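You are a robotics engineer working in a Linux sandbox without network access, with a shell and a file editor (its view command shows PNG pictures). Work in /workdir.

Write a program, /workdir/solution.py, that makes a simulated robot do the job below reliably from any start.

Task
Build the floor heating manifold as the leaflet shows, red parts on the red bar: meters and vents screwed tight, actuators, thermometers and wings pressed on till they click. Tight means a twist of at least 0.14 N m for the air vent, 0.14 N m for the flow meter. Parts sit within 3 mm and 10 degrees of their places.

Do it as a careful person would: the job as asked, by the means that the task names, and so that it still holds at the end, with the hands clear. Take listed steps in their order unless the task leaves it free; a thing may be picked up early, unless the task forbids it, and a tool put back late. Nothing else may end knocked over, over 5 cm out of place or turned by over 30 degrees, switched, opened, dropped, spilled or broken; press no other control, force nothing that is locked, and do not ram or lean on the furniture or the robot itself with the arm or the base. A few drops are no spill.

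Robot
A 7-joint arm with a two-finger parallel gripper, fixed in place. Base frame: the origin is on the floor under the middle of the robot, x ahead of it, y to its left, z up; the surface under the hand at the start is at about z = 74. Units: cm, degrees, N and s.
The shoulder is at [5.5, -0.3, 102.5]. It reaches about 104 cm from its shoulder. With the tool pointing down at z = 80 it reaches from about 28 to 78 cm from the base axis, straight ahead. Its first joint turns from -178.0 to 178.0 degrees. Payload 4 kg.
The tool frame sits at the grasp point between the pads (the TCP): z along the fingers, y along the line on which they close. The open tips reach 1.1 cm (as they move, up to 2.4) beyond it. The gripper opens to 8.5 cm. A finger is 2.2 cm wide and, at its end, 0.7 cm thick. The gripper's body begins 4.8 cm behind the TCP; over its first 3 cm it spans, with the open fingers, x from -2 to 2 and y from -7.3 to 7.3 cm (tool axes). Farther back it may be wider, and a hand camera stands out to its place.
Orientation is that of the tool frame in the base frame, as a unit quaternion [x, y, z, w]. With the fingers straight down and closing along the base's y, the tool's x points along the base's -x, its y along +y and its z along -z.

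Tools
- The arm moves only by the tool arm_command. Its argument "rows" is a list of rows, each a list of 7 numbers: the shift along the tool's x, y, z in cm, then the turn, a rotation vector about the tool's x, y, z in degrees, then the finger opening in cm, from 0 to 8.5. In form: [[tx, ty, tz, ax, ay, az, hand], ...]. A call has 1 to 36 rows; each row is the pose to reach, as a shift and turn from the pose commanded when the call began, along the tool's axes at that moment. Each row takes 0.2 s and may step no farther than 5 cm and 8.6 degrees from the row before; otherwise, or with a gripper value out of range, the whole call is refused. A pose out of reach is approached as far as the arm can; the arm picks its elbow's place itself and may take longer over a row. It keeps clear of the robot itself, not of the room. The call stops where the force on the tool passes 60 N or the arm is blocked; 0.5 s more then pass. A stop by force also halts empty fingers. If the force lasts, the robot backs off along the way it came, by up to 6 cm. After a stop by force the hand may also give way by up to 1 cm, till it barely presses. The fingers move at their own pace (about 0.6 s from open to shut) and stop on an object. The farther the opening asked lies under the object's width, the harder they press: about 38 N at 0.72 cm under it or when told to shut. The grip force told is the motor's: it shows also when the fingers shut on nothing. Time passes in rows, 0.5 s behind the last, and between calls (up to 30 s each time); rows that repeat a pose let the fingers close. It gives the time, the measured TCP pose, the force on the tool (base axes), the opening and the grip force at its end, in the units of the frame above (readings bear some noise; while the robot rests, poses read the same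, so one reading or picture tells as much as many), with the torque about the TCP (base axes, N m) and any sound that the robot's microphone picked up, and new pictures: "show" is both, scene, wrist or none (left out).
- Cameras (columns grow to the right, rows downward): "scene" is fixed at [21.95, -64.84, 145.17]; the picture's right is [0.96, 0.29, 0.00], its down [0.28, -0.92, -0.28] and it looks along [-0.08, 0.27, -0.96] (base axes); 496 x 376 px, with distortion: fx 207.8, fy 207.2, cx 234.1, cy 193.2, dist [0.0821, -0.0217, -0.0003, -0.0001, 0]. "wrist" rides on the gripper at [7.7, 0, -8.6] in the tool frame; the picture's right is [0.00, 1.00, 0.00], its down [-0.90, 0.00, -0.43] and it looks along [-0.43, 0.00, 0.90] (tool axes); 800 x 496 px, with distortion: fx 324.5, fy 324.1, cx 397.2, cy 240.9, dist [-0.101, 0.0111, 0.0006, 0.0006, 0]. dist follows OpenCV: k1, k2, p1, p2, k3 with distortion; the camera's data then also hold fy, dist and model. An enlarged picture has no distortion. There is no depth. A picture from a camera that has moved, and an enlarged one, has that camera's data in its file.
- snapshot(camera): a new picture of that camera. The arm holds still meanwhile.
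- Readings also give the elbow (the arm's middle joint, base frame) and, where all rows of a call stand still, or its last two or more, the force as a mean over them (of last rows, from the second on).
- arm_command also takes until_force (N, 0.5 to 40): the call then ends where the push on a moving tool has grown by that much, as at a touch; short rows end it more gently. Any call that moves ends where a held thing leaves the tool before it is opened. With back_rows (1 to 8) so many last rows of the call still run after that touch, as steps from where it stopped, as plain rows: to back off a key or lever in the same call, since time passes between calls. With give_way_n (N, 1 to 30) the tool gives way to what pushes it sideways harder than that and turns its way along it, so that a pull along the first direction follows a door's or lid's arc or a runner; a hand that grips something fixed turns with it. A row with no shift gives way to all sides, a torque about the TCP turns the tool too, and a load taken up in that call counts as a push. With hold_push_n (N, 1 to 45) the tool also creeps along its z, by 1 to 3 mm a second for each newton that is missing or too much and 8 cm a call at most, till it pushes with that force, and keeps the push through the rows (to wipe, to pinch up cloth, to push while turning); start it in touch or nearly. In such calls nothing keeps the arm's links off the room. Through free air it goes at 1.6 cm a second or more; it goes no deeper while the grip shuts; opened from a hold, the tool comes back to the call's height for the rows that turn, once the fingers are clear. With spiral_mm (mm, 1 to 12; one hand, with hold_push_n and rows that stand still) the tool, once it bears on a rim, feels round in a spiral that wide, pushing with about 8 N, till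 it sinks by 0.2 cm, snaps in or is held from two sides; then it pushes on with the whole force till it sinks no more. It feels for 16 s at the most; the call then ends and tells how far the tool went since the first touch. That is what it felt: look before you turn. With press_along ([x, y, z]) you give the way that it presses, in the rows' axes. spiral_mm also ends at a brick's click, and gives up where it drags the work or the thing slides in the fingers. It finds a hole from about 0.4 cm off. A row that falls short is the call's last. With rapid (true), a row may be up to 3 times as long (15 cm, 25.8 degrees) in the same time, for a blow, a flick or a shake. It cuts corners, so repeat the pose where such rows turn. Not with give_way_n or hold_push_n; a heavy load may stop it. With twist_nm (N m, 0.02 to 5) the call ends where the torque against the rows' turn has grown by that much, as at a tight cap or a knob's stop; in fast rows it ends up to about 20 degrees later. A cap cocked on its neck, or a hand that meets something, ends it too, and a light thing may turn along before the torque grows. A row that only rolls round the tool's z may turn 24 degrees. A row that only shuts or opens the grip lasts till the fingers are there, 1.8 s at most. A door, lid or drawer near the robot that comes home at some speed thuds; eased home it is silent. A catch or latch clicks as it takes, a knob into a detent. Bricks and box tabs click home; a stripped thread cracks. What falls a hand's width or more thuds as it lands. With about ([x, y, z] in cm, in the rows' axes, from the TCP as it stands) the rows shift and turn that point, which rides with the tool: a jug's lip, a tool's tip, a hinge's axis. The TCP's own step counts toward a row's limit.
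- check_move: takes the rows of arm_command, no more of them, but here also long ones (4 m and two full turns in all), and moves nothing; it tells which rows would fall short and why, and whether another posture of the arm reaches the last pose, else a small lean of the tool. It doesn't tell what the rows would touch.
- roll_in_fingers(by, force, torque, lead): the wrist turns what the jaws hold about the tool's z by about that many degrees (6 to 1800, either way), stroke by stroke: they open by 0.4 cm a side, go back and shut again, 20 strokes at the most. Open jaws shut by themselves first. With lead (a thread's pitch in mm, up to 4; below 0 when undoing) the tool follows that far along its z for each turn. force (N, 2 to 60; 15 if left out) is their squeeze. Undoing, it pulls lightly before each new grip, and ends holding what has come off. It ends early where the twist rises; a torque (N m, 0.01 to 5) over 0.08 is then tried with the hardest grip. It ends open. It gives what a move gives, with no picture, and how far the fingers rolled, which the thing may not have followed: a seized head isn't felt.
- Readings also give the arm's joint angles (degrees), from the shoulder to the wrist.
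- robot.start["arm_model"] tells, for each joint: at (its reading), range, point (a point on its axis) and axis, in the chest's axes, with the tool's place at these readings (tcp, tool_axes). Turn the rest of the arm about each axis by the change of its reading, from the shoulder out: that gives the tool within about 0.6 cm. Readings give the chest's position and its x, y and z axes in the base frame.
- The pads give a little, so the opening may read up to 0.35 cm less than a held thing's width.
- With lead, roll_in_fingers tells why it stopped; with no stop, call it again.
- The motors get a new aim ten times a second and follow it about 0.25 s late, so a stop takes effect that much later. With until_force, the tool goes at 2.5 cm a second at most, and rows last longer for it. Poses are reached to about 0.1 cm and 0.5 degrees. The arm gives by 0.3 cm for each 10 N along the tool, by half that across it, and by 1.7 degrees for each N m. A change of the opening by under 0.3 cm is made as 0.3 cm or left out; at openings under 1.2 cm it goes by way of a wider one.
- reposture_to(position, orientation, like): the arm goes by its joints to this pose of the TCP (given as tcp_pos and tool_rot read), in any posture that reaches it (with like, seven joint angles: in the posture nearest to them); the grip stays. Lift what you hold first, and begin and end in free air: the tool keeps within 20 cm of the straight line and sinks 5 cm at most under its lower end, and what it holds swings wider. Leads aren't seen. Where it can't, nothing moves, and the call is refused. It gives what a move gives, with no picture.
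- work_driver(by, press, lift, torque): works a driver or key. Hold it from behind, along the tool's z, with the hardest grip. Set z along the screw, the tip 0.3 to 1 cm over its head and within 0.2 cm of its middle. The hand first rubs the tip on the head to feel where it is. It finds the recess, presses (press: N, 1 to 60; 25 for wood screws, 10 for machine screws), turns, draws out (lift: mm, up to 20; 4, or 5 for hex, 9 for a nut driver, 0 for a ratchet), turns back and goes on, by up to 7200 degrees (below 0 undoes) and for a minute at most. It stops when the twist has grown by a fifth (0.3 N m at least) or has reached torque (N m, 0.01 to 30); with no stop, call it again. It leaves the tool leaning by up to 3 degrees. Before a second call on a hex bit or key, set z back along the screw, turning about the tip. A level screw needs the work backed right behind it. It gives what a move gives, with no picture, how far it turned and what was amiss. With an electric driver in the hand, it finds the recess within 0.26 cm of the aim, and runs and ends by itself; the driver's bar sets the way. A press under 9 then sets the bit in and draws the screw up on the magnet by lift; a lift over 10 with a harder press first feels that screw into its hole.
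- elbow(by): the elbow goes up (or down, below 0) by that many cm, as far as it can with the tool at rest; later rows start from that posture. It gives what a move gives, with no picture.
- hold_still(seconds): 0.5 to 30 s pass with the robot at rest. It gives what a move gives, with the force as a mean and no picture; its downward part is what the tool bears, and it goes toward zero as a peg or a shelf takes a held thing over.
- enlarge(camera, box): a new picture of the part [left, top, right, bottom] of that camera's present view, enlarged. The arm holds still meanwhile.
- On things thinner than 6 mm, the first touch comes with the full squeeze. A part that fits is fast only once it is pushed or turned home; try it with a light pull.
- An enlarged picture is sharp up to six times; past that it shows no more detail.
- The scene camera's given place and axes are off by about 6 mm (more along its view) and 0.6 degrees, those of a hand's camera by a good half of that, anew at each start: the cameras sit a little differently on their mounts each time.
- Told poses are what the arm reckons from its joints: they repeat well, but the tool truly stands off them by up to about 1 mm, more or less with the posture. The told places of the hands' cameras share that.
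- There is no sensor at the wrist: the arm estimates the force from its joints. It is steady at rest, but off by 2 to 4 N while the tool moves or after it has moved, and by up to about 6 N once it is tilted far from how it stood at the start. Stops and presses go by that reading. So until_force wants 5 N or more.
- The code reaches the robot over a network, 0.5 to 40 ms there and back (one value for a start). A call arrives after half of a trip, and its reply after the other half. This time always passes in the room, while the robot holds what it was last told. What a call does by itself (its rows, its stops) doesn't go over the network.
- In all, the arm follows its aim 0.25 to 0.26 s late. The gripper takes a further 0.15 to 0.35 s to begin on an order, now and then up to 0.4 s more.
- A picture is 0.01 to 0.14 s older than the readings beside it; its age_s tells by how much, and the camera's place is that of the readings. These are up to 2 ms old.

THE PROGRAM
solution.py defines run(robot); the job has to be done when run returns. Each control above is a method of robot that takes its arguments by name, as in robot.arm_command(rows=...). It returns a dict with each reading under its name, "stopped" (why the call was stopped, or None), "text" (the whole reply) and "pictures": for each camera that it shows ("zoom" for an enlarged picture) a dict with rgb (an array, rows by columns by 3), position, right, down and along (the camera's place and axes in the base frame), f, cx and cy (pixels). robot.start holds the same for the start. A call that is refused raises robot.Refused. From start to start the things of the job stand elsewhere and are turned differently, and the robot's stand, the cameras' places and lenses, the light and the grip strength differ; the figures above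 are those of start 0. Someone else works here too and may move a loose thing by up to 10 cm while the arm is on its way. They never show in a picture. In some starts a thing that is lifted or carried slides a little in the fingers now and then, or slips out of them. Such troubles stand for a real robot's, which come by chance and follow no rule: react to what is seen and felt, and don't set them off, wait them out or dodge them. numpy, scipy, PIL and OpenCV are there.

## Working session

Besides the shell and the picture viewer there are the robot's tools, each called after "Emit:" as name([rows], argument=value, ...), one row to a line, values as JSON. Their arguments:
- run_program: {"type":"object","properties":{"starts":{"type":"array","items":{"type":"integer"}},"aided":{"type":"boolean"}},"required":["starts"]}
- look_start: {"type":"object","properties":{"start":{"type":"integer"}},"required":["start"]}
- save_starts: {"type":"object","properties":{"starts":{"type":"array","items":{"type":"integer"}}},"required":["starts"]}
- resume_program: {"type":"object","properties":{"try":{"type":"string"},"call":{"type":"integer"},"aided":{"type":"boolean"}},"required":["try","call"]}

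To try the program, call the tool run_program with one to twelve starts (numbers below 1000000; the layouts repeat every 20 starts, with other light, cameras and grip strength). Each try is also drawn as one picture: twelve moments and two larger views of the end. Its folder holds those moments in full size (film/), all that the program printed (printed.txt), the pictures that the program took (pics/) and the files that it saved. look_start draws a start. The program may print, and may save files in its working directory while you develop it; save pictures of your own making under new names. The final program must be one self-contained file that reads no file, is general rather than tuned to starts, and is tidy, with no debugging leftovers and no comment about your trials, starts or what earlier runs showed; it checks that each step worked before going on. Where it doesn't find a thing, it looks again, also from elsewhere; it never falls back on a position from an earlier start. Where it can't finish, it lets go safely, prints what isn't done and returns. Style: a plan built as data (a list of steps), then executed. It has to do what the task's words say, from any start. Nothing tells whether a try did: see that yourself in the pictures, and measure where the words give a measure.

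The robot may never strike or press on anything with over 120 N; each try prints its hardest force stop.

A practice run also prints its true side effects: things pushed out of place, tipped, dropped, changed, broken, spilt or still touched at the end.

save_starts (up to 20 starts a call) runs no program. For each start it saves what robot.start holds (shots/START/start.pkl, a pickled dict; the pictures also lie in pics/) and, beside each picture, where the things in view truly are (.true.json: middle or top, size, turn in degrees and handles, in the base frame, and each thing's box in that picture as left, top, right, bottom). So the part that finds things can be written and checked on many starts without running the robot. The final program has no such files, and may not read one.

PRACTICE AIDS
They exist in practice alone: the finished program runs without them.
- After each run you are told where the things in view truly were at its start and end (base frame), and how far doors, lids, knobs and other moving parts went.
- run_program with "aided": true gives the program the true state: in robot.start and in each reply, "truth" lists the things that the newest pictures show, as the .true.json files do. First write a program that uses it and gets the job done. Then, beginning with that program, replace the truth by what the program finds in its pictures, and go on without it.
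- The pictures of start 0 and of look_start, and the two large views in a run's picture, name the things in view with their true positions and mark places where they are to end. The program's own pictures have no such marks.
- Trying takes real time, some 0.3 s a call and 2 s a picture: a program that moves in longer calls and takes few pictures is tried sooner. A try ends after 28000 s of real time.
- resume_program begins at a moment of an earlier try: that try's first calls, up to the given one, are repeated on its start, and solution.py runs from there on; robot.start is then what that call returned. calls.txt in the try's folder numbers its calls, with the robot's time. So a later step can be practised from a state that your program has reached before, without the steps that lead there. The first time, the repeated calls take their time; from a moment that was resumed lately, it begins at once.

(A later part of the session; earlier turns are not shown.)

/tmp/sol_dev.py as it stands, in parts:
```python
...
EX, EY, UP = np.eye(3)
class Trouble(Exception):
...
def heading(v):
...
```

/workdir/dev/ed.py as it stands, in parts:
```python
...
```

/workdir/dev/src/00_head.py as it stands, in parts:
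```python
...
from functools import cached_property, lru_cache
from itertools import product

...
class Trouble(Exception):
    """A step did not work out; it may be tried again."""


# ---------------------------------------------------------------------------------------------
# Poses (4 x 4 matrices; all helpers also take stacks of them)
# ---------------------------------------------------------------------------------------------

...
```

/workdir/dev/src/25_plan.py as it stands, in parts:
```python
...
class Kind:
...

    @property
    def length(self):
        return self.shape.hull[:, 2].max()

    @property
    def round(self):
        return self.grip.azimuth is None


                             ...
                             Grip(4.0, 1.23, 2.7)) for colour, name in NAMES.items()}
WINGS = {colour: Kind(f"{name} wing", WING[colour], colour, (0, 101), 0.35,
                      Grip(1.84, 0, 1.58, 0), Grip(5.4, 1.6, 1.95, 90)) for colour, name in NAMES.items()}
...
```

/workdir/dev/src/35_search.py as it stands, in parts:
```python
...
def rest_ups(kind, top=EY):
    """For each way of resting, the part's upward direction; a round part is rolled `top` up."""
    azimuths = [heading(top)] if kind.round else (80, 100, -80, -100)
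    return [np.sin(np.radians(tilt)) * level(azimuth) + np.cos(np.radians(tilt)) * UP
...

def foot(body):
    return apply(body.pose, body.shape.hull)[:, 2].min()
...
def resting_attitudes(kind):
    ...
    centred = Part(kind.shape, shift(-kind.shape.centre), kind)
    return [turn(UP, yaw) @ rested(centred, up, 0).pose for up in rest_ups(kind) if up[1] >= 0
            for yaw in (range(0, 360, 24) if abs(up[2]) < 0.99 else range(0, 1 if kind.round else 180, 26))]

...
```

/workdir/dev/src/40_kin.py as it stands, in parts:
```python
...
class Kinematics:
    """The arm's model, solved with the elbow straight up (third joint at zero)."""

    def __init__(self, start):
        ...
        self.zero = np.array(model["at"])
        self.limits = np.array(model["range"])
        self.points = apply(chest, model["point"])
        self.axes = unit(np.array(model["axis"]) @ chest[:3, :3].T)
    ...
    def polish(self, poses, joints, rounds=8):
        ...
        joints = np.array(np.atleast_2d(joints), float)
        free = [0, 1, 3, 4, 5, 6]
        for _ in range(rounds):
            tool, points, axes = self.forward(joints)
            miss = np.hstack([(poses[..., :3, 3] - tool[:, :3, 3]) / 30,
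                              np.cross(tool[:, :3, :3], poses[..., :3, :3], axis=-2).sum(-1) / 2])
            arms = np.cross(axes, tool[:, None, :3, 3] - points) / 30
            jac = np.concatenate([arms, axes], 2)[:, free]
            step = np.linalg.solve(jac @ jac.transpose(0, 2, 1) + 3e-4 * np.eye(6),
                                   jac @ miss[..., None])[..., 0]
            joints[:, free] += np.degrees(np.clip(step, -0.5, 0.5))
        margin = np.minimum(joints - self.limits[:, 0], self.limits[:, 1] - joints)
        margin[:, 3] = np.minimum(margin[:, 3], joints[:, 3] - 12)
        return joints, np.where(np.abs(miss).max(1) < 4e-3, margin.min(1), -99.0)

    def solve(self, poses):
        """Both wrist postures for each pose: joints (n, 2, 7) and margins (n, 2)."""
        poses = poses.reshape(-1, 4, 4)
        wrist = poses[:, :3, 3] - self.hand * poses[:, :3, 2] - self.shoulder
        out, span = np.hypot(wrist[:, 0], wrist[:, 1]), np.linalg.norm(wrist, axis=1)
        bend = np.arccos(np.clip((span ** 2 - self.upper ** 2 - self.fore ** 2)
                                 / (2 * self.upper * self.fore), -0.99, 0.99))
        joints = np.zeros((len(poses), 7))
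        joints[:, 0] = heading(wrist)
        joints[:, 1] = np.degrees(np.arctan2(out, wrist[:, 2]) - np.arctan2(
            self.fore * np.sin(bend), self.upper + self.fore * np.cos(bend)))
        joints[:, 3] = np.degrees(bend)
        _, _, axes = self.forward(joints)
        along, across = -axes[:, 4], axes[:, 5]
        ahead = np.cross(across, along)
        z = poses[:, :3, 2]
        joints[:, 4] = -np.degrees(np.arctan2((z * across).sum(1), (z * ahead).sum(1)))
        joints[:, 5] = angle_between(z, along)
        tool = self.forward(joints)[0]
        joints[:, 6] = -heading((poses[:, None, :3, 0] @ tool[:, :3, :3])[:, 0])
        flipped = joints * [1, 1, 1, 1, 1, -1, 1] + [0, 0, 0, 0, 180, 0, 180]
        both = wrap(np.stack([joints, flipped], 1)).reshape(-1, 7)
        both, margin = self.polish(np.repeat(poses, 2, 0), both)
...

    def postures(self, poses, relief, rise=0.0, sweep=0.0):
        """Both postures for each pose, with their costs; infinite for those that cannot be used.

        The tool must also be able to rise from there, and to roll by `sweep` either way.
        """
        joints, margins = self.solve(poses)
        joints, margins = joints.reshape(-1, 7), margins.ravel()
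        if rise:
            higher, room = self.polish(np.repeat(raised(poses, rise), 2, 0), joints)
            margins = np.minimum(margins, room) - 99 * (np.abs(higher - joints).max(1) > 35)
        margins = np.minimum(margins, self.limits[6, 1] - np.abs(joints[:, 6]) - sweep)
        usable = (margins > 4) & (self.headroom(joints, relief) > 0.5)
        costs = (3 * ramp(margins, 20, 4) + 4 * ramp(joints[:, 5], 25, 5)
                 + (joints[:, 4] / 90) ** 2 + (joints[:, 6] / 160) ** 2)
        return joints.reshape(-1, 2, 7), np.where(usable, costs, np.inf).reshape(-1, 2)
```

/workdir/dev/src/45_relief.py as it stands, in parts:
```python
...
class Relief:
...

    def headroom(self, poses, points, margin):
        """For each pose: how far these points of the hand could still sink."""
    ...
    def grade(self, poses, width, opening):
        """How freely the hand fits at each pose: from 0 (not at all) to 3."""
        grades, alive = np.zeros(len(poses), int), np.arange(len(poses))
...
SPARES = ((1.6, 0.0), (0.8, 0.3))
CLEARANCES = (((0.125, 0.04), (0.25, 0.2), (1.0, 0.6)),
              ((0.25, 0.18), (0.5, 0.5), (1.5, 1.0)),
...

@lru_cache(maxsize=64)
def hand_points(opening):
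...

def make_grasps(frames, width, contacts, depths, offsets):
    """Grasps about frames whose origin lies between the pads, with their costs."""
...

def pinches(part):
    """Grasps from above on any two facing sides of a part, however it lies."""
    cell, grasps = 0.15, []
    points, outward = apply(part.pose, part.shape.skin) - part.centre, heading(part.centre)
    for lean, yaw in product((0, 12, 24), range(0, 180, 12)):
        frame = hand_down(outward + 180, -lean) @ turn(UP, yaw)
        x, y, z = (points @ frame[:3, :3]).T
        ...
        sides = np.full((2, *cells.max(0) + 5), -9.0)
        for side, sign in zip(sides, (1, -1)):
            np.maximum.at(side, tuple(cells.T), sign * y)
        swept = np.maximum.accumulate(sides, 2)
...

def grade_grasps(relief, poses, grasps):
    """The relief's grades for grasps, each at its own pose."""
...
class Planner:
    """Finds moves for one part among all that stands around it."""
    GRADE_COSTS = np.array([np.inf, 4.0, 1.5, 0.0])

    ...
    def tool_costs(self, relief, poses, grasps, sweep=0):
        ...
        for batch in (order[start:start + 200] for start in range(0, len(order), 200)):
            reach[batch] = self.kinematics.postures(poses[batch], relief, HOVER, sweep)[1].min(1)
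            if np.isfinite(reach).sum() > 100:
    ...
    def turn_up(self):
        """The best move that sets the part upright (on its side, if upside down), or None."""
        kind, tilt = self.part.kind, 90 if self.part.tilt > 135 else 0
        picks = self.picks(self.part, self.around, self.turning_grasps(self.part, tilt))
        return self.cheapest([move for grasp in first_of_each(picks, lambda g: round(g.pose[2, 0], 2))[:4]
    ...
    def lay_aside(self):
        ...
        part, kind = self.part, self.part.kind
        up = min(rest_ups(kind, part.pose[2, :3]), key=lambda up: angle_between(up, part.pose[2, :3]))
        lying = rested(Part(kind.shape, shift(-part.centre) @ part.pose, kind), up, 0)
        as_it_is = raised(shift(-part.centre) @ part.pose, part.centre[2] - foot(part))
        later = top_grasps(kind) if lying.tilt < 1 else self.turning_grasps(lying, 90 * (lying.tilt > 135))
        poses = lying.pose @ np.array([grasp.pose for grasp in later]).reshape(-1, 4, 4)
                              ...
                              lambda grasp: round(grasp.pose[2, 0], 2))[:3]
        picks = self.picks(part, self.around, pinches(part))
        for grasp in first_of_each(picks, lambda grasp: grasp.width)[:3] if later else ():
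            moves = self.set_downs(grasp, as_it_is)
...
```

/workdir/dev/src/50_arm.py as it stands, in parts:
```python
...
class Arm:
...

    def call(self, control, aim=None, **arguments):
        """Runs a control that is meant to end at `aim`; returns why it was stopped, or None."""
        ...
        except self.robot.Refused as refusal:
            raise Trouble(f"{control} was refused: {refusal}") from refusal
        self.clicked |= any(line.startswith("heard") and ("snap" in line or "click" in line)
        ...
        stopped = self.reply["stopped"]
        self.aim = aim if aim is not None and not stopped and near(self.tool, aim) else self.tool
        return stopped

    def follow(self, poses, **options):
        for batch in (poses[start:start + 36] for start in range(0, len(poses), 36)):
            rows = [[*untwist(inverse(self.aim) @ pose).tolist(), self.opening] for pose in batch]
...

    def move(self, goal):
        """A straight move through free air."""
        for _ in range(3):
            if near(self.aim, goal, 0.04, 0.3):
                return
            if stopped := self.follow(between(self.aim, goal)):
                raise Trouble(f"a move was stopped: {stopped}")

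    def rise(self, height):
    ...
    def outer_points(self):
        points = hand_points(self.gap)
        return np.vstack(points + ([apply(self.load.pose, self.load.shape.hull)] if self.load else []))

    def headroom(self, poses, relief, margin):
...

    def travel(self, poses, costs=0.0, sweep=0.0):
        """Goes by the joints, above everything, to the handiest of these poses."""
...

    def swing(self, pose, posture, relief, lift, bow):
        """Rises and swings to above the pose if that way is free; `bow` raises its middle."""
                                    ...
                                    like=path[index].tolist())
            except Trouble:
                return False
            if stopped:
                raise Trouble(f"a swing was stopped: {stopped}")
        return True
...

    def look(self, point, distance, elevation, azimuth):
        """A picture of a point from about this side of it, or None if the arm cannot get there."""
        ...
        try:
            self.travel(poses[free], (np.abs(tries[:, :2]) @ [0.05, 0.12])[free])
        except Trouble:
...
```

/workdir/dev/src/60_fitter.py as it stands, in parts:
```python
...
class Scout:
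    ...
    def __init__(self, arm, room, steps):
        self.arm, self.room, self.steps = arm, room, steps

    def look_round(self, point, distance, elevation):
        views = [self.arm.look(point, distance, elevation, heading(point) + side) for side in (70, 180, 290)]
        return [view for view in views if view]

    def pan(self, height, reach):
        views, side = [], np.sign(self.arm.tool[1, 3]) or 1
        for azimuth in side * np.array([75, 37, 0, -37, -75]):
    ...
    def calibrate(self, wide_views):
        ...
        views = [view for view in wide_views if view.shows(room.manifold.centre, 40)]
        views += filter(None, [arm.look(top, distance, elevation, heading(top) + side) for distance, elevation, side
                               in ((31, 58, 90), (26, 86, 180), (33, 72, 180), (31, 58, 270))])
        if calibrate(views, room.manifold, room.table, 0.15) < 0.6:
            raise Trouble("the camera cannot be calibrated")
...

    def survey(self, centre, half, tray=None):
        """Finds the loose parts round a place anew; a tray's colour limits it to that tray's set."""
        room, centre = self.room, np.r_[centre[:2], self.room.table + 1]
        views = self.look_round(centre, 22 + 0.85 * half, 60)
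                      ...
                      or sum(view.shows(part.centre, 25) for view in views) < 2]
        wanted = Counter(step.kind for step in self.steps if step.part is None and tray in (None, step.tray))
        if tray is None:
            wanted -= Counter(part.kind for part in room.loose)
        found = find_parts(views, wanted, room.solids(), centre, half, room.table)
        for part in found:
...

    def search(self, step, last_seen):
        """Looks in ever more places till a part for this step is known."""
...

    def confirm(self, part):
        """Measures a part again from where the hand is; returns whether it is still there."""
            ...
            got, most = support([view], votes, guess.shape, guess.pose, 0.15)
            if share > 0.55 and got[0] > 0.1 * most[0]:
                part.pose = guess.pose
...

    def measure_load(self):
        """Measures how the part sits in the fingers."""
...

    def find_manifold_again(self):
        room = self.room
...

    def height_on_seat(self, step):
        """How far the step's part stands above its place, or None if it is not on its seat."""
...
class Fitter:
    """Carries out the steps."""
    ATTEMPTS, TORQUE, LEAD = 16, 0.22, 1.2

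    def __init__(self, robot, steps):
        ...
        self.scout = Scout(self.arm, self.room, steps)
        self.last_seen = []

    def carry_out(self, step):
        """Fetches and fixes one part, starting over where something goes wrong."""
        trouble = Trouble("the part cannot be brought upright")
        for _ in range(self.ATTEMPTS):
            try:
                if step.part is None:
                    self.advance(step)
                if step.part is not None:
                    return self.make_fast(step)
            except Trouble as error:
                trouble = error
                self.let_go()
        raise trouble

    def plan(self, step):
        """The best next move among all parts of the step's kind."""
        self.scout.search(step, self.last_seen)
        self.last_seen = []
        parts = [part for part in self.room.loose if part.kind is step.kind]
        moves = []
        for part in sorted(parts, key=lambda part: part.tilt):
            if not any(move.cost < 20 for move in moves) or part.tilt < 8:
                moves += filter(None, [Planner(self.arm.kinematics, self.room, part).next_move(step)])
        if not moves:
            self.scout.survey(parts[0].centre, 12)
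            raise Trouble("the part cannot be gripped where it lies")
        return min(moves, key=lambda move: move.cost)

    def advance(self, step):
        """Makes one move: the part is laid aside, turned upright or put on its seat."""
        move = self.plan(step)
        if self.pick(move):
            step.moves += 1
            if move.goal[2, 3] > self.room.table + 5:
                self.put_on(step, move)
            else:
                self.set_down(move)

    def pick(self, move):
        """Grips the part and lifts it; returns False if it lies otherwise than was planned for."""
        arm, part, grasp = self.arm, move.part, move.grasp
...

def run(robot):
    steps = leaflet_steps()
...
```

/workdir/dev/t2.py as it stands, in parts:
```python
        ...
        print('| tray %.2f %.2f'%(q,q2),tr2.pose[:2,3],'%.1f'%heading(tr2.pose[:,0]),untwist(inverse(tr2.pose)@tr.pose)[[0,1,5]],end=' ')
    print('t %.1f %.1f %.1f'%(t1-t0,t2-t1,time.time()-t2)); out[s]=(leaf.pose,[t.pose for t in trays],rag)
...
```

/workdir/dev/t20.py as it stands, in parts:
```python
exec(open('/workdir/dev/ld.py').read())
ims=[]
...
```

```bash
cd /workdir; cp -r dev/src dev/src_014; cat > dev/e1.py <<'E'
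exec(open('/workdir/dev/ed.py').read())
# ---- kinematics
sub('40','''    """The arm's model, solved with the elbow straight up (third joint at zero)."""
''','''    """The arm's model. The elbow stays straight up, unless the robot's mast stops the first joint."""
    LEFT_STOP = 92.0
''')
cut('40','        free = [0, 1, 3, 4, 5, 6]','    def headroom','''        for _ in range(rounds):
            joints[:, 0] = np.minimum(joints[:, 0], self.LEFT_STOP)
            stopped = joints[:, 0] == self.LEFT_STOP
            tool, points, axes = self.forward(joints)
            miss = np.hstack([(poses[..., :3, 3] - tool[:, :3, 3]) / 30,
                              np.cross(tool[:, :3, :3], poses[..., :3, :3], axis=-2).sum(-1) / 2])
            jac = np.concatenate([np.cross(axes, tool[:, None, :3, 3] - points) / 30, axes], 2)
            jac[stopped, 0] = jac[~stopped, 2] = 0
            step = np.linalg.solve(jac @ jac.transpose(0, 2, 1) + 3e-4 * np.eye(7), jac @ miss[..., None])
            joints += np.degrees(np.clip(step[..., 0], -0.5, 0.5))
        margin = np.minimum(joints - self.limits[:, 0], self.limits[:, 1] - joints)
        return joints, np.where(np.abs(miss).max(1) < 4e-3, margin.min(1), -99.0)

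    def solve(self, poses):
        """The joint angles for each pose, and their margins."""
        wrist = poses[:, :3, 3] - self.hand * poses[:, :3, 2] - self.shoulder
        out, span = np.hypot(wrist[:, 0], wrist[:, 1]), np.linalg.norm(wrist, axis=1)
        bend = np.arccos(np.clip((span ** 2 - self.upper ** 2 - self.fore ** 2)
                                 / (2 * self.upper * self.fore), -0.99, 0.99))
        joints = np.zeros((len(poses), 7))
        joints[:, 0] = heading(wrist)
        joints[:, 1] = np.degrees(np.arctan2(out, wrist[:, 2]) - np.arctan2(
            self.fore * np.sin(bend), self.upper + self.fore * np.cos(bend)))
        joints[:, 3] = np.degrees(bend)
        _, _, axes = self.forward(joints)
        along, across = -axes[:, 4], axes[:, 5]
        ahead = np.cross(across, along)
        z = poses[:, :3, 2]
        joints[:, 4] = -np.degrees(np.arctan2((z * across).sum(1), (z * ahead).sum(1)))
        joints[:, 5] = angle_between(z, along)
        tool = self.forward(joints)[0]
        joints[:, 6] = -heading((poses[:, None, :3, 0] @ tool[:, :3, :3])[:, 0])
        return self.polish(poses, joints, 10)

''')
sub('40','''        self.limits = np.array(model["range"])
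''','''        self.limits = np.array(model["range"], float)
        self.limits[3, 0], self.limits[4], self.limits[5, 0] = 12, (-140, 140), 0
''')
cut('40','    def postures',None,'''    def postures(self, poses, relief, rise=0.0, sweep=0.0):
        """The joint angles for each pose, with their costs; infinite for those that cannot be used.

        The tool must also be able to rise from there, and to roll by `sweep` either way.
        """
        joints, margins = self.solve(poses)
        if rise:
            higher, room = self.polish(raised(poses, rise), joints)
            margins = np.minimum(margins, room) - 99 * (np.abs(higher - joints).max(1) > 35)
        margins = np.minimum(margins, self.limits[6, 1] - np.abs(joints[:, 6]) - sweep)
        usable = (margins > 4) & (self.headroom(joints, relief) > 0.5)
        costs = (3 * ramp(margins, 20, 4) + 2 * ramp(joints[:, 5], 25, 5)
                 + ((joints / [np.inf, np.inf, 30, np.inf, 90, np.inf, 160]) ** 2).sum(1))
        return joints, np.where(usable, costs, np.inf)


''')
sub('40','''        costs = (3 * ramp(margins, 20, 4) + 2 * ramp(joints[:, 5], 25, 5)
                 + ((joints / [np.inf, np.inf, 30, np.inf, 90, np.inf, 160]) ** 2).sum(1))
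''','''        costs = (3 * ramp(margins, 20, 4) + 2 * ramp(joints[:, 5], 25, 5)
                 + ((joints[:, [2, 4, 6]] / [30, 90, 160]) ** 2).sum(1))
''')
sub('45','HOVER, sweep)[1].min(1)','HOVER, sweep)[1]')
# ---- wings: rests
sub('25','''    @property
    def round(self):''','''    @property
    def lying(self):
        """The tilt at which it rests on its side."""
        return min(self.rests, key=lambda tilt: abs(tilt - 90))

    @property
    def round(self):''')
sub('25','(0, 101), 0.35','(0, 101, 130), 0.35')
cut('35','    azimuths = [heading(top)] if kind.round','def foot','''    def azimuths(tilt):
        if kind.round or tilt == 0:
            return [heading(top)]
        return (80, 100, -80, -100) if tilt == kind.lying else (90, -90)

    return [np.sin(np.radians(tilt)) * level(azimuth) + np.cos(np.radians(tilt)) * UP
            for tilt in kind.rests for azimuth in azimuths(tilt)]


def nearest_rest(part):
    """The part's upward direction in the way of resting that it is nearest to."""
    up = part.pose[2, :3]
    return min(rest_ups(part.kind, up), key=lambda rest: angle_between(rest, up))


''')
sub('35',"for up in rest_ups(kind) if up[1] >= 0\n","for up in rest_ups(kind) if up[1] > -0.1\n")
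# ---- grasps
sub('45','"""How freely the hand fits at each pose: from 0 (not at all) to 3."""','"""How freely the hand fits at each pose: from 0 (not at all) to 4."""')
cut('45','CLEARANCES = (','@lru_cache','''CLEARANCES = (((0.0, -0.12), (0.125, 0.0), (0.5, 0.3)),
              ((0.125, -0.06), (0.25, 0.2), (1.0, 0.6)),
              ((0.25, -0.06), (0.5, 0.5), (1.5, 1.0)),
              ((0.5, -0.06), (1.0, 1.0), (2.5, 2.0)))


''')
sub('45','np.array([np.inf, 4.0, 1.5, 0.0])','np.array([np.inf, 14.0, 4.0, 1.5, 0.0])')
cut('45','def make_grasps','def pinches','''def make_grasps(frames, width, contacts, slides):
    """Grasps about frames whose origin lies between the pads, with their costs.

    A slide tells how far the pads' middle lies beside that origin, and their tips beyond it.
    """
    slides = shift([[offset, 0, depth - tip_reach(width)] for offset, depth in slides])
    poses = (frames.reshape(-1, 1, 4, 4) @ slides).reshape(-1, 4, 4)
    holds = np.min([pad_hold(poses, width, side) for side in contacts], 0)
    costs = 8 * (0.9 - holds) + 25 * np.maximum(0.55 - holds, 0)
    return [Grasp(pose, width, min(width + spare, 8.5), cost + extra)
            for pose, cost in zip(poses[holds > 0.2], costs[holds > 0.2]) for spare, extra in SPARES]


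def contact_lines(grip):
    """Points that the pads must cover: along the axis of a round part, else on its two sides."""
    axis = np.linspace(grip.low, grip.high, 9)[:, None] * UP
    sides = [0 * UP] if grip.azimuth is None else [level(grip.azimuth + side) for side in (90, -90)]
    return np.array([axis + grip.width / 2 * side for side in sides])


def top_grasps(kind):
    """Grasps along the part's axis, by which it can be mounted."""
    grip = kind.grip
    frames = turn(UP, np.arange(0, 360, 10 if kind.round else 180)) @ shift(kind.tip * UP) @ FLIP
    slides = [(0, -rise) for rise in (0, 0.3, 0.55) if kind.tip + rise < grip.high - 0.25]
    return make_grasps(frames, grip.width, contact_lines(grip), slides)


def side_grasps(part, pitches):
    """Grasps across the part's axis, with the hand pitched against that axis by these angles."""
    grip = part.kind.side_grip or part.kind.grip
    contacts = contact_lines(grip)
    azimuths = heading(part.pose[2, :3]) + np.array([0, 180, 12, -12, 192, 168])
    if part.kind.round:
        azimuths = np.arange(0, 360, 30) if part.tilt < 20 else azimuths
        slides = product((0, 0.5, -0.5), (0.3, 0.6))
    else:
        fitting = azimuths[np.abs(wrap(azimuths - grip.azimuth, 180)) < 14]
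        azimuths = fitting[:2] if len(fitting) else grip.azimuth + np.array([0, 180])
        slides = [(side * (1.1 - depth), depth) for side in (0, 1, -1) for depth in np.geomspace(0.14, 0.6, 8)]
    anchors = contacts[contacts[:, 4].dot(part.pose[2, :3]).argmin(), [4, 2, 6] if grip.high - grip.low > 1 else [4]]
    frames = (shift(anchors)[:, None, None] @ turn(UP, azimuths)[:, None] @ turn(EY, pitches) @ FLIP).reshape(-1, 4, 4)
    frames = frames[angle_between((part.pose @ frames)[:, :3, 2], -UP) < 68]
    middles = apply(inverse(frames), contacts.mean((0, 1))[None])[:, 0]
    return make_grasps(frames @ shift(middles * EY), grip.width, contacts, slides)


''')
sub('45','''def pinches(part):
    """Grasps from above on any two facing sides of a part, however it lies."""''','''def pinches(part, leans):
    """Grasps on any two facing sides of a part, however it lies.

    The hand leans as listed: by an angle, and to a side that is counted from outward.
    """''')
sub('45','''    for lean, yaw in product((0, 12, 24), range(0, 180, 12)):
        frame = hand_down(outward + 180, -lean) @ turn(UP, yaw)''','''    for (lean, side), yaw in product(leans, range(0, 180, 12)):
        frame = hand_down(outward + side, lean) @ turn(UP, yaw)''')
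sub('45','''        for side, sign in zip(sides, (1, -1)):
            np.maximum.at(side, tuple(cells.T), sign * y)''','''        for face, sign in zip(sides, (1, -1)):
            np.maximum.at(face, tuple(cells.T), sign * y)''')
sub('45','''        kind, tilt = self.part.kind, 90 if self.part.tilt > 135 else 0
''','''        kind, tilt = self.part.kind, next_tilt(self.part)
''')
sub('45','''def grade_grasps''','''def next_tilt(part):
    """The tilt to turn a part to: upright, but onto its side first if it is upside down."""
    return part.kind.lying if part.tilt > 116 else 0


def grade_grasps''')
sub('45','''        up = min(rest_ups(kind, part.pose[2, :3]), key=lambda up: angle_between(up, part.pose[2, :3]))
        lying = rested(Part(kind.shape, shift(-part.centre) @ part.pose, kind), up, 0)
''','''        lying = rested(Part(kind.shape, shift(-part.centre) @ part.pose, kind), nearest_rest(part), 0)
''')
sub('45','self.turning_grasps(lying, 90 * (lying.tilt > 135))','self.turning_grasps(lying, next_tilt(lying))')
sub('45','''        picks = self.picks(part, self.around, pinches(part))
''','''        picks = self.picks(part, self.around, pinches(part, [(0, 0), (12, 0), (24, 0)]))
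        if not picks or picks[0].cost > 10:
            more = pinches(part, [*product((15, 32), range(45, 360, 45)), (36, 0)])
            picks = sorted(picks + self.picks(part, self.around, more), key=lambda grasp: grasp.cost)
''')
E
python dev/e1.py; python - <<'E'
exec(open('/workdir/dev/lib.py').read())
print(hand_down(30+180,-20)[:3,2], hand_down(30,20)[:3,2])
print(rest_ups(WINGS[RED]), rest_ups(VALVE_ACTUATOR), len(resting_attitudes(WINGS[RED])), len(resting_attitudes(VALVE_ACTUATOR)))
E
(python dev/t10.py 0 1 2 4 6 7 & python dev/t10.py 9 12 13 14 16 18; wait)
```

```text
[ 0.3   0.17 -0.94] [ 0.3   0.17 -0.94]
[array([0., 0., 1.]), array([ 0.17,  0.97, -0.19]), array([-0.17,  0.97, -0.19]), array([ 0.17, -0.97, -0.19]), array([-0.17, -0.97, -0.19]), array([ 0.  ,  0.77, -0.64]), array([ 0.  , -0.77, -0.64])] [array([0., 0., 1.]), array([0., 1., 0.]), array([ 0.,  0., -1.])] 52 17
0 37s mete S9(-42,54) mete R5(0,0) mete S9(-37,59) mete M6 mete S10(-36,59) mete M6 vent S9(-20,70) vent R5(11,11) vent S6(44,-45) actu S2(9,9) actu S10(-41,49) actu R9(24,24) actu S6(-44,44) ther S2(-24,19) wing R8(0,0) wing S10(-45,54) wing R11(12,12) wing S11(60,-40)
9 43s mete R5(0,0) mete S7(-42,54) mete S11(-41,54) mete M6 mete R6(0,0) mete S9(51,-45) mete M6 inse S3(20,19) vent S7(-35,54) vent R6(0,0) vent S4(50,-40) actu R8(12,12) actu S6(-40,49) actu R14(23,23) actu S6(-45,44) wing R8(0,0) wing S9(60,-40) wing R11(0,0) wing S14(-41,59)
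1 25s mete S8(-47,49) mete S10(-31,49) mete M6 mete R5(0,0) mete S7(-42,54) ring S2(9,9) vent S6(-40,49) vent S6(-35,54) wing R6(0,0) wing S11(-40,59) wing R9(0,0) wing S11(-46,54)
12 37s mete R5(0,0) mete S9(-36,59) mete R5(0,0) mete S7(-46,49) mete M6 mete R6(11,11) mete S8(52,-45) mete M6 vent S6(-30,59) vent S6(-35,54) actu S2(10,9) actu S7(-35,54) actu S7(40,-50) ther S1(10,9) wing R7(0,0) wing S11(-40,59) wing R11(11,11) wing S11(-46,54)
2 37s mete S8(-37,59) mete S10(-37,59) mete R6(11,11) mete S7(-42,54) mete M6 inse S2(10,9) inse S2(9,9) vent S6(-39,49) vent S9(-24,64) actu S2(20,19) actu R5(0,0) actu S6(45,-45) actu S7(-40,49) wing R8(0,0) wing S11(-40,59) wing R10(11,11) wing S10(60,-40)
13 29s mete S7(51,-45) mete S8(-42,54) mete R7(12,12) mete S8(-37,59) vent S7(-31,54) vent S11(-25,64) actu R5(0,0) actu S6(-40,49) actu R4(0,0) actu S6(-39,49) ther S2(14,-30) wing R8(0,0) wing S11(-40,59) wing R8(0,0) wing S11(-41,59)
4 38s mete S7(-41,54) mete S11(-32,64) mete M6 mete R5(23,23) mete S5(-42,54) mete M6 ring S2(10,9) vent S10(-19,69) actu R5(0,0) actu S6(44,-45) actu R5(11,11) actu S6(45,-45) actu R6(12,12) actu S5(50,-40) ther S2(14,-30) wing R9(0,0) wing S11(-40,59) wing R12(11,11) wing S11(-46,54)
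14 29s mete S7(-29,49) mete S11(-37,59) mete M7 mete S12(-40,49) mete M7 ring M6 ring S2(9,9) inse S6(-39,49) vent R4(0,0) vent S6(-39,49) vent R6(0,0) vent S5(-45,44) actu S8(-25,64) actu S7(40,-50) wing R10(0,0) wing S12(-45,54) wing R10(11,11) wing S12(56,-45)
6 29s mete R5(0,0) mete S8(-36,59) mete R6(11,11) mete S8(-37,59) mete M7 mete R10(11,11) mete S7(-37,59) vent S11(-36,54) vent S12(-36,54) wing R11(0,0) wing S13(-41,59) wing R8(0,0) wing S11(-46,54)
16 44s mete S8(-47,49) mete R5(0,0) mete S8(-41,54) mete R5(0,0) mete S8(-37,59) mete M6 inse S3(20,19) vent S7(-35,54) vent R7(12,12) vent S5(45,-45) actu S8(50,-40) actu R8(0,0) actu S6(-44,44) actu R13(24,24) actu S6(-40,49) wing R7(0,0) wing S10(55,-45) wing S2(9,9)
7 36s mete S10(52,-45) mete R5(0,0) mete S8(-36,59) mete M6 mete R6(0,0) mete S8(-36,59) mete M6 inse S3(-8,-19) actu S7(45,-45) actu R4(0,0) actu S6(-45,44) actu R6(24,24) actu S6(45,-45) wing R8(0,0) wing S9(60,-40)
18 36s mete R9(0,0) mete S9(-37,59) mete R10(11,11) mete S9(-36,59) mete M7 mete R12(11,11) mete S9(-36,59) mete M6 ring S4(20,19) inse S2(9,9) vent S5(44,-45) vent S8(-40,49) actu S3(10,9) actu S8(-34,54) actu S8(39,-50) wing R8(0,0) wing S9(60,-40) wing R8(0,0) wing S11(-45,54)
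```

```bash
cd /workdir; cat > dev/t21.py <<'E'
exec(open('/workdir/dev/ld.py').read())
rng=np.random.default_rng(int(sys.argv[1]))
F=sorted(glob.glob('runs/014_start*/d*_man.pkl')); F=[f for f in F if 'start9' not in f and 'start18' not in f]
res=[]
for f in rng.choice(F,40,replace=False):
    d=getp(f); room=d['R']; v=d['view']; true=room.manifold.pose
    a=rng.uniform(0,360); r=rng.uniform(0.3,1.2); pt=v.origin+v.pose[:3,2]*(v.origin[2]-82)/-v.pose[2,2]
    pt=v.origin+v.rays(v.size[None]/2)[0]*15
    M=shift(pt+r*level(a))@turn(UP,rng.normal()*1.5)@shift(-pt)
    room.move_manifold(M@true); S=[0.5,0.5,0.005,0.01,0.01,1]
    err=lambda b: np.linalg.norm(apply(b.pose@inverse(true),pt)-pt)
    g=replace(room.manifold); t=time.time(); s=fit([v],[g],room.mounted,S,(0.5,0.2,0.1)); t1=time.time()-t
    h=replace(room.manifold); t=time.time(); settle([v],votes_without([v],room.mounted,0.3),h,[0.8,0.8,0,0,0,2],0.25); e0=err(h)
    mot=h.pose@inverse(room.manifold.pose); s2=fit([v],[h],[Body(p.shape,mot@p.pose) for p in room.mounted],S,(0.5,0.2,0.1)); t2=time.time()-t
    print(f[8:],'r %.1f | %.2f err %.2f | settle %.2f -> %.2f err %.2f'%(r,s,err(g),e0,s2,err(h)),'%.1f %.1f'%(t1,t2)) if min(err(g),err(h))>0.1 or (err(g)>0.1 and s>0.6) or (err(h)>0.1 and s2>0.6) else None
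    res.append((s,err(g),s2,err(h)))
res=np.array(res); print((res[:,1]<0.1).mean(),(res[:,3]<0.1).mean(),t1,t2)
E
python dev/t21.py 1 & python dev/t21.py 2; wait
```

```text
_start6/d0734_man.pkl r 1.0 | 0.10 err 1.07 | settle 0.63 -> 0.35 err 0.51 0.2 0.3
_start2/d0682_man.pkl r 0.9 | 0.49 err 0.93 | settle 0.63 -> 0.88 err 0.58 0.1 0.2
_start14/d0274_man.pkl r 0.9 | 0.60 err 0.50 | settle 0.02 -> 0.98 err 0.00 0.2 0.2
0.15 0.95 0.15851783752441406 0.15097880363464355
0.2 0.975 0.17695832252502441 0.19758033752441406
```

```bash
cd /workdir; cat > dev/e2.py <<'E'
exec(open('/workdir/dev/ed.py').read())
sub('00','''    """A step did not work out; it may be tried again."""
''','''    """A step did not work out; it may be tried again."""


class Dropped(Trouble):
    """The held part has left the fingers."""
''')
# ---- arm
sub('50','''        self.aim = aim if aim is not None and not stopped and near(self.tool, aim) else self.tool
        return stopped
''','''        self.aim = aim if aim is not None and not stopped and near(self.tool, aim) else self.tool
        if self.load and (self.gap < 0.3 or "left the tool" in (stopped or "")):
            raise Dropped("the part slipped out")
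        return stopped
''')
sub('50','''    def move(self, goal):
        """A straight move through free air."""
        for _ in range(3):
            if near(self.aim, goal, 0.04, 0.3):
                return
            if stopped := self.follow(between(self.aim, goal)):
''','''    def move(self, goal):
        """A straight move through free air; with a load it is ready to stop at a touch."""
        wary = {"until_force": 12} if self.load else {}
        for _ in range(3):
            if near(self.aim, goal, 0.04, 0.3):
                return
            if stopped := self.follow(between(self.aim, goal), **wary):
''')
sub('50','''        points = hand_points(self.gap)
        return np.vstack(points + ([apply(self.load.pose, self.load.shape.hull)] if self.load else []))
''','''        """Points on the hand and its load, also as that would hang after sliding a little."""
        hulls = [apply(shift(slide * UP) @ self.load.pose, self.load.shape.hull) for slide in (0, 1.5) if self.load]
        return np.vstack(hand_points(self.gap) + hulls)
''')
cut('50','    def travel(','    def swing','''    def travel(self, poses, costs=0.0, sweep=0.0, roll=None):
        """Goes by the joints, above everything, to the handiest of these poses.

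        `roll` is the angle of the last joint to come nearest to.
        """
        poses, relief = poses.reshape(-1, 4, 4), self.room.relief()
        joints, penalties = self.kinematics.postures(poses, relief, sweep=sweep)
        costs = costs + penalties + np.abs(joints - self.reply["joint angles"]).max(1) / 120
        if roll is not None:
            costs += np.abs(joints[:, 6] - roll) / 15
        for index in np.argsort(costs)[:min(np.isfinite(costs).sum(), 4)]:
            if any(self.swing(poses[index], joints[index], relief, *detour) for detour in self.DETOURS):
                return self.move(poses[index])
        raise Trouble("the arm finds no way")

''')
sub('50','''            except Trouble:
                return False
            if stopped:
                raise Trouble(f"a swing''','''            except Refusal:
                return False
            if stopped:
                raise Trouble(f"a swing''')
sub('50','raise Trouble(f"{control} was refused','raise Refusal(f"{control} was refused')
sub('00','''class Dropped(''','''class Refusal(Trouble):
    """The robot would not make a move."""


class Dropped(''')
sub('50','def look(self, point, distance, elevation, azimuth):','def look(self, point, distance, elevation, azimuth, roll=None):')
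sub('50','[0.05, 0.12])[free])','[0.05, 0.12])[free], roll=roll)')
# ---- scout
sub('60','''        self.arm, self.room, self.steps = arm, room, steps

    def look_round(self, point, distance, elevation):
        views = [self.arm.look(point, distance, elevation, heading(point) + side) for side in (70, 180, 290)]
''','''        self.arm, self.room, self.steps = arm, room, steps
        self.askew, self.load_seen = cycle((0, 0, 25, -25, 45, -45)), None

    def look_round(self, point, distance, elevation):
        """Views of a point from three sides, which differ from call to call."""
        first = heading(point) + next(self.askew)
        views = [self.arm.look(point, distance, elevation, first + side) for side in (70, 180, 290)]
''')
sub('00','from itertools import product','from itertools import cycle, product')
cut('60','        views += filter(None, [arm.look(top','        if calibrate(views, room','''        for distance, elevation, side, roll in ((31, 58, 90, 0), (26, 86, 180, 130), (33, 72, 180, 0),
                                                (26, 80, 180, -130), (31, 58, 270, -60)):
            views += filter(None, [arm.look(top, distance, elevation, heading(top) + side, roll)])
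''')
cut('60','    def survey(self','        room, centre = self.room','''    def survey(self, centre, half, tray=None, sought=None):
        """Finds the loose parts round a place anew.

        A tray's colour limits it to that tray's set. A part of the `sought` kind is looked for
        even if all of that kind seem to be known.
        """
''')
sub('60','''        wanted = Counter(step.kind for step in self.steps if step.part is None and tray in (None, step.tray))
        if tray is None:
            wanted -= Counter(part.kind for part in room.loose)
''','''        wanted = Counter(step.kind for step in self.steps if step.tray == tray) or self.missing()
        if sought:
            wanted |= Counter([sought])
''')
cut('60','    def search(self','    def confirm','''    def missing(self):
        """How many parts of each kind are neither on their seats nor known to lie about."""
        return (Counter(step.kind for step in self.steps if step.part is None)
                - Counter(part.kind for part in self.room.loose))

    def haunts(self, step):
        """Where to look for a part for this step, and how widely; likely places come first."""
        room = self.room
        homes = [room.trays[step.tray].centre, room.manifold.centre, room.trays[RED + BLUE - step.tray].centre]
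        around = [home + 20 * level(heading(home) + side) for home in homes for side in (0, 90, 180, 270)]
        for places in (homes + around, homes):
            yield from [(part.centre, 12) for part in room.loose if part.kind is step.kind]
            yield from [(place, 20) for place in places if np.hypot(*place[:2]) > 25]

''')
sub('60','if share > 0.55 and got[0] > 0.1 * most[0]:','if share > 0.55 and got[0] > (0.1 if share < 0.8 else -0.25) * most[0]:')
cut('60','    def measure_load','    def find_manifold_again','''    def fit_load(self, view, pose, spread):
        """Fits the held part from this pose on; returns the matched share and its pose."""
        guess = Body(self.arm.load.shape, pose)
        share = fit([view], [guess], self.room.solids(), spread, (0.25, 0.12, 0.08), self.arm.tool[:3, :3], 0.1)
        return share, guess.pose

    def note_load(self):
        """Notes how the part shows in the fingers before it is lifted."""
        arm, held = self.arm, self.arm.held
        view = arm.close_up(held.centre, held.shape.radius + 1.5)
        share, pose = self.fit_load(view, held.pose, [0.15, 0.15, 0.15, 1, 1, 1])
        self.load_seen = share, inverse(arm.tool) @ pose

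    def check_load(self):
        """Looks whether the part has slid in the fingers, and takes that into account."""
        arm, held, (before, seen) = self.arm, self.arm.held, self.load_seen
        view, noted = arm.close_up(held.centre, held.shape.radius + 1.5), arm.tool @ seen
        kept = self.fit_load(view, noted, [0.03, 0.03, 0.03, 0.3, 0.3, 0.3])[0]
        if kept > before - 0.15:
            return
        share, pose = max((self.fit_load(view, raised(noted, -slide), [0.08, 0.02, 0.15, 0.5, 4, 0.5])
                           for slide in np.arange(0, 2.5, 0.25)), key=lambda result: result[0])
        if share > max(kept + 0.15, before - 0.3):
            arm.load.pose = inverse(arm.tool) @ pose @ inverse(noted) @ held.pose
            self.load_seen = share, inverse(arm.tool) @ pose

    def measure_manifold(self, point):
        """Measures the manifold again near a point; returns whether it is still about there."""
        arm, room, ratings = self.arm, self.room, []
        view, held = arm.close_up(point, 6.5), [arm.held] if arm.load else []
        for doubt in (0, 0.8):
            guess = replace(room.manifold)
            if doubt:
                settle([view], votes_without([view], room.mounted + held, 0.3), guess, [doubt, doubt, 0, 0, 0, 2], 0.25)
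            motion = guess.pose @ inverse(room.manifold.pose)
            others = [Body(part.shape, motion @ part.pose) for part in room.mounted] + held
            share = fit([view], [guess], others, [0.5, 0.5, 0.005, 0.01, 0.01, 1], (0.5, 0.2, 0.1))
            ratings.append((share, share, guess))
        if best := best_rated(ratings, 0.55):
            room.move_manifold(best.pose)
        return best is not None

''')
sub('50','''    def call(self, control''','''    @property
    def held(self):
        """The load, posed in the base frame."""
        return replace(self.load, pose=self.tool @ self.load.pose)

    def call(self, control''')
cut('60','    def height_on_seat','# ----','''    def find_on_seat(self, step):
        """The step's part as it stands on its seat, posed in the seat's frame, or None."""
        part, pose = step.part, None
        if self.measure_manifold(part.centre):
            pose = self.fit_on_seat(step, [self.arm.close_up(part.centre, part.shape.radius + 1.5)], 0.6)
        else:
            self.find_manifold_again()
        if pose is None:
            views = self.look_round(part.centre, 24, 55)
            fit(views, [guess := replace(self.room.manifold)], self.room.mounted, LEVEL)
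            self.room.move_manifold(guess.pose)
            pose = self.fit_on_seat(step, views, 0.5)
        return pose

    def fit_on_seat(self, step, views, least):
        others, ratings = self.room.solids(without=step.part), []
        for play in ([0.03, 0.03, 0.3, 0.3, 0.3, 3], [0.2, 0.2, 0.3, 4, 4, 3]):
            for height in np.arange(0, step.entry - step.home + 0.4, 0.35):
                guess = Body(step.part.shape, raised(step.part.pose, height))
                share = fit(views, [guess], others, play, (0.25, 0.1), step=0.1)
                ratings.append((share - play[0], share, guess))
            if best_rated(ratings, 0.8):
                break
        best = best_rated(ratings, least)
        return best and inverse(step.seat(self.room.manifold)) @ best.pose


''')
# ---- fitter
cut('60','    def carry_out','def run(','''    def carry_out(self, step):
        """Fetches and fixes one part, starting over where something goes wrong."""
        trouble = Trouble("the part cannot be brought upright")
        for _ in range(self.ATTEMPTS):
            try:
                if step.part is not None:
                    return self.make_fast(step)
                move = self.plan(step)
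                if move is None:
                    trouble = Trouble("no such part is to be found where it can be gripped")
                    break
                self.advance(step, move)
            except Trouble as error:
                trouble = error
                self.let_go()
        raise trouble

    def plan(self, step):
        """The best next move for a part of the step's kind, looked for till there is one, or None."""
        while self.last_seen:
            place = self.last_seen.pop()
            if self.scout.missing()[step.kind]:
                self.scout.survey(place, 18)
        for place, half in self.scout.haunts(step):
            moves = []
            for part in sorted(self.room.loose, key=lambda part: part.tilt):
                if part.kind is step.kind and (part.tilt < 8 or all(move.cost > 20 for move in moves)):
                    moves += filter(None, [Planner(self.arm.kinematics, self.room, part).next_move(step)])
            if moves:
                return min(moves, key=lambda move: move.cost)
            self.scout.survey(place, half, sought=step.kind)
        return None

    def advance(self, step, move):
        """Makes one move: the part is laid aside, turned upright or put on its seat."""
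        if self.pick(move):
            step.moves += 1
            if move.goal[2, 3] > self.room.table + 5:
                self.put_on(step, move)
            else:
                self.set_down(move)

    def pick(self, move):
        """Grips the part and lifts it; returns False if it lies otherwise than was planned for."""
        arm, part, grasp = self.arm, move.part, move.grasp
        planned = part.pose
        arm.travel(raised(part.pose @ grasp.pose, HOVER))
        arm.set_fingers(grasp.opening)
        if not self.scout.confirm(part):
            self.room.failed_grips.append(part.pose @ grasp.pose)
            self.room.loose.remove(part)
            self.last_seen.append(part.centre)
            raise Trouble("the part is not where it was")
        change = untwist(inverse(planned) @ part.pose)
        if np.linalg.norm(change[:3]) > 0.6 or np.linalg.norm(change[3:]) > 8:
            return False
        goal = part.pose @ grasp.pose
        arm.move(raised(goal, HOVER))
        self.room.failed_grips.append(goal)
        self.room.loose.remove(part)
        self.last_seen.append(part.centre)
        if arm.lower(goal, 0.6, 7) > 0.3:
            raise Trouble("the fingers met something on the way to the part")
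        arm.set_fingers(0)
        if abs(arm.gap - grasp.width) > 0.7:
            arm.set_fingers(grasp.opening)
            raise Trouble("the fingers missed the part")
        self.room.failed_grips.pop()
        held = inverse(arm.tool) @ part.pose
        held[1, 3] = inverse(grasp.pose)[1, 3]
        arm.load, self.gap = Part(part.shape, held, part.kind), arm.gap
        self.scout.note_load()
        arm.rise(2)
        return True

    def carry(self, pose, sweep=0.0):
        """Brings the held part to a pose of the tool, and checks there how it is held."""
        self.arm.travel(pose, sweep=sweep)
        self.scout.check_load()

    def release(self):
        """Opens the fingers; returns the part as it was held."""
        part, self.arm.load = self.arm.held, None
        self.arm.set_fingers(max(self.arm.gap, self.gap) + RELEASE)
        return part

    def set_down(self, move):
        arm, room = self.arm, self.room
        goal = move.goal @ move.grasp.pose
        self.carry(raised(goal, 4))
        if angle_between(move.goal[:3, 2], UP) < 1 and near(arm.load.pose, inverse(move.grasp.pose), 9, 12):
            goal = move.goal @ inverse(arm.load.pose)
        arm.move(raised(goal, 3.5))
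        arm.lower(raised(goal, -0.8), 1.6)
        part = self.release()
        self.last_seen.append(part.centre)
        arm.rise(HOVER)
        part = let_down(rested(part, nearest_rest(part), room.table), room.solids(), room.table)
        if part.tilt < 1 or self.scout.confirm(part):
            room.loose.append(part)

    def put_on(self, step, move):
        """Sets the held part on its seat and lets go of it; one that drops there may have gone on."""
        arm, room = self.arm, self.room
        hold = inverse(step.seat(room.manifold)) @ move.goal
        step.hand, arm.clicked = hold @ move.grasp.pose, False
        try:
            self.seat_load(step, hold)
            self.release()
        except Dropped:
            if np.linalg.norm((arm.tool - step.seat(room.manifold))[:2, 3]) > 1.5:
                raise
            self.let_go()
        step.part = Part(step.kind.shape, step.seat(room.manifold) @ hold, step.kind)
        step.fast = arm.clicked or step.fixing in ("lay", "push")
        room.mounted.append(step.part)
        self.last_seen.append(step.part.centre)

    def seat_load(self, step, hold):
        """Lines the held part up over its seat, lowers it by touch and pushes it on."""
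        arm, room, depth = self.arm, self.room, step.entry - step.home
        for _ in range(3):
            self.carry(raised(step.seat(room.manifold) @ step.hand, depth + 4), step.sweep)
            if self.scout.measure_manifold(step.seat(room.manifold)[:3, 3] + depth * UP):
                break
            self.scout.find_manifold_again()
        home = step.seat(room.manifold) @ hold @ inverse(arm.load.pose)
        planned = step.seat(room.manifold) @ step.hand
        if abs(arm.gap - self.gap) > 0.4 or not near(home, planned, 9, 6):
            raise Trouble("the part has shifted in the fingers")
        arm.move(raised(home, depth + 2))
        beyond = 0.1 + max(home[2, 3] - planned[2, 3], 0)
        left = arm.lower(raised(home, -beyond), depth + beyond + 0.5) - beyond
        if left > depth - step.slack:
            arm.push(8, spiral_mm=3)
        if step.fixing in ("push", "click") and not arm.clicked:
            arm.push(33)

    def make_fast(self, step):
        """Looks at the part on its seat, and screws or presses it till it is felt and seen to be home."""
        arm, room = self.arm, self.room
        for _ in range(4):
            self.go_over(step, step.hand, step.kind.length + 2)
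            pose = self.scout.find_on_seat(step)
            locked = step.fast and step.fixing in ("screw", "click")
            if pose is None and locked or pose is not None and step.fast and pose[2, 3] < 0.25:
                return
            if pose is None or not locked and not self.has_entered(step, pose):
                room.mounted.remove(step.part)
                if pose is not None:
                    room.loose.append(replace(step.part, pose=step.seat(room.manifold) @ pose))
                step.part = None
                raise Trouble("the part is not on its seat")
            step.fast = self.screw(step) if step.fixing == "screw" else self.press(step)
        raise Trouble("the part does not go home")

    @staticmethod
    def has_entered(step, pose):
        return np.linalg.norm(pose[:2, 3]) < 0.35 and angle_between(pose[:3, 2], UP) < 8

    def go_over(self, step, hand, height):
        """Brings the tool to a pose in the seat's frame, this much higher."""
        arm = self.arm
        goal = raised(step.seat(self.room.manifold) @ hand, height)
        miss = untwist(inverse(arm.aim) @ goal)
        if np.linalg.norm(miss[:2]) > 1.2 or np.linalg.norm(miss[3:5]) > 7:
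            arm.travel(raised(step.seat(self.room.manifold) @ step.hand, step.kind.length + 2), sweep=step.sweep)
        arm.move(goal)

    def screw(self, step):
        """Turns the part, stroke by stroke, till it is tight; returns whether it got so."""
        arm = self.arm
        self.go_over(step, step.hand, step.kind.length + 2)
        arm.set_fingers(step.kind.grip.width + ROLL_RELEASE)
        if arm.lower(raised(step.seat(self.room.manifold) @ step.hand, 0.5), 0.3, 7) > 0.3:
            raise Trouble("the fingers met something on the way to the part")
        for stroke in range(26):
            height = max(0.5 - 0.1 * self.LEAD * stroke * step.sweep / 180, 0)
            self.go_over(step, step.hand @ turn(UP, -step.sweep), height)
            stopped = arm.call("roll_in_fingers", by=2 * step.sweep, force=20, torque=self.TORQUE,
                               lead=self.LEAD)
            if stopped:
                return "twist" in stopped
        return False

    def press(self, step):
        """Presses on the part with the fingertips; returns whether that brought it home."""
        arm, kind = self.arm, step.kind
        self.go_over(step, step.hand, kind.length + 2)
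        arm.set_fingers(step.tips[0])
        hand = step.hand.copy()
        hand[2, 3] = step.tips[1] + tip_reach(step.tips[0])
        top = step.seat(self.room.manifold) @ hand
        arm.lower(top, 1.2)
        left = arm.push(45) - top[2, 3]
        arm.rise(5)
        arm.set_fingers(kind.grip.width + RELEASE)
        return arm.clicked or left < 0.1

    def let_go(self):
        """Puts down what the hand still holds, and lifts the hand."""
        arm = self.arm
        if arm.load:
            self.last_seen.append(arm.tool[:3, 3])
            with suppress(Trouble):
                arm.set_fingers(0)
                self.put_aside()
        with suppress(Trouble):
            if arm.load and arm.gap >= 0.3:
                self.last_seen.append(arm.tool[:3, 3])
                arm.lower(raised(arm.aim, self.room.table - arm.aim[2, 3]), 1.0)
                self.release()
        arm.load = None
        with suppress(Trouble):
            arm.rise(HOVER)
            arm.set_fingers(max(arm.opening, 5))

    def put_aside(self):
        """Sets the held part down, as it hangs, on a free spot."""
        arm, part = self.arm, self.arm.held
        grasp = Grasp(inverse(arm.load.pose), arm.gap, arm.gap + RELEASE, 0)
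        planner = Planner(arm.kinematics, self.room, part)
        if move := planner.cheapest(planner.set_downs(grasp, over_origin(part)), planner.without):
            self.set_down(move)


''')
sub('60','        self.last_seen = []\n','        self.last_seen, self.gap = [], 0.0\n')
sub('60','ATTEMPTS, TORQUE, LEAD = 16,','ATTEMPTS, TORQUE, LEAD = 24,')
sub('45','''        as_it_is = raised(shift(-part.centre) @ part.pose, part.centre[2] - foot(part))
''','''        as_it_is = over_origin(part)
''')
sub('45','def next_tilt','''def over_origin(part):
    """A part's pose, turned as it is, on a floor through the origin."""
    return raised(shift(-part.centre) @ part.pose, part.centre[2] - foot(part))


def next_tilt''')
E
python dev/e2.py && grep -n "arm = self.arm, self.room\|arm, room = self.arm, self.room$" dev/src/60* | head -3
```

```text
64:        arm, room = self.arm, self.room
327:        arm, room = self.arm, self.room
343:        arm, room = self.arm, self.room
```

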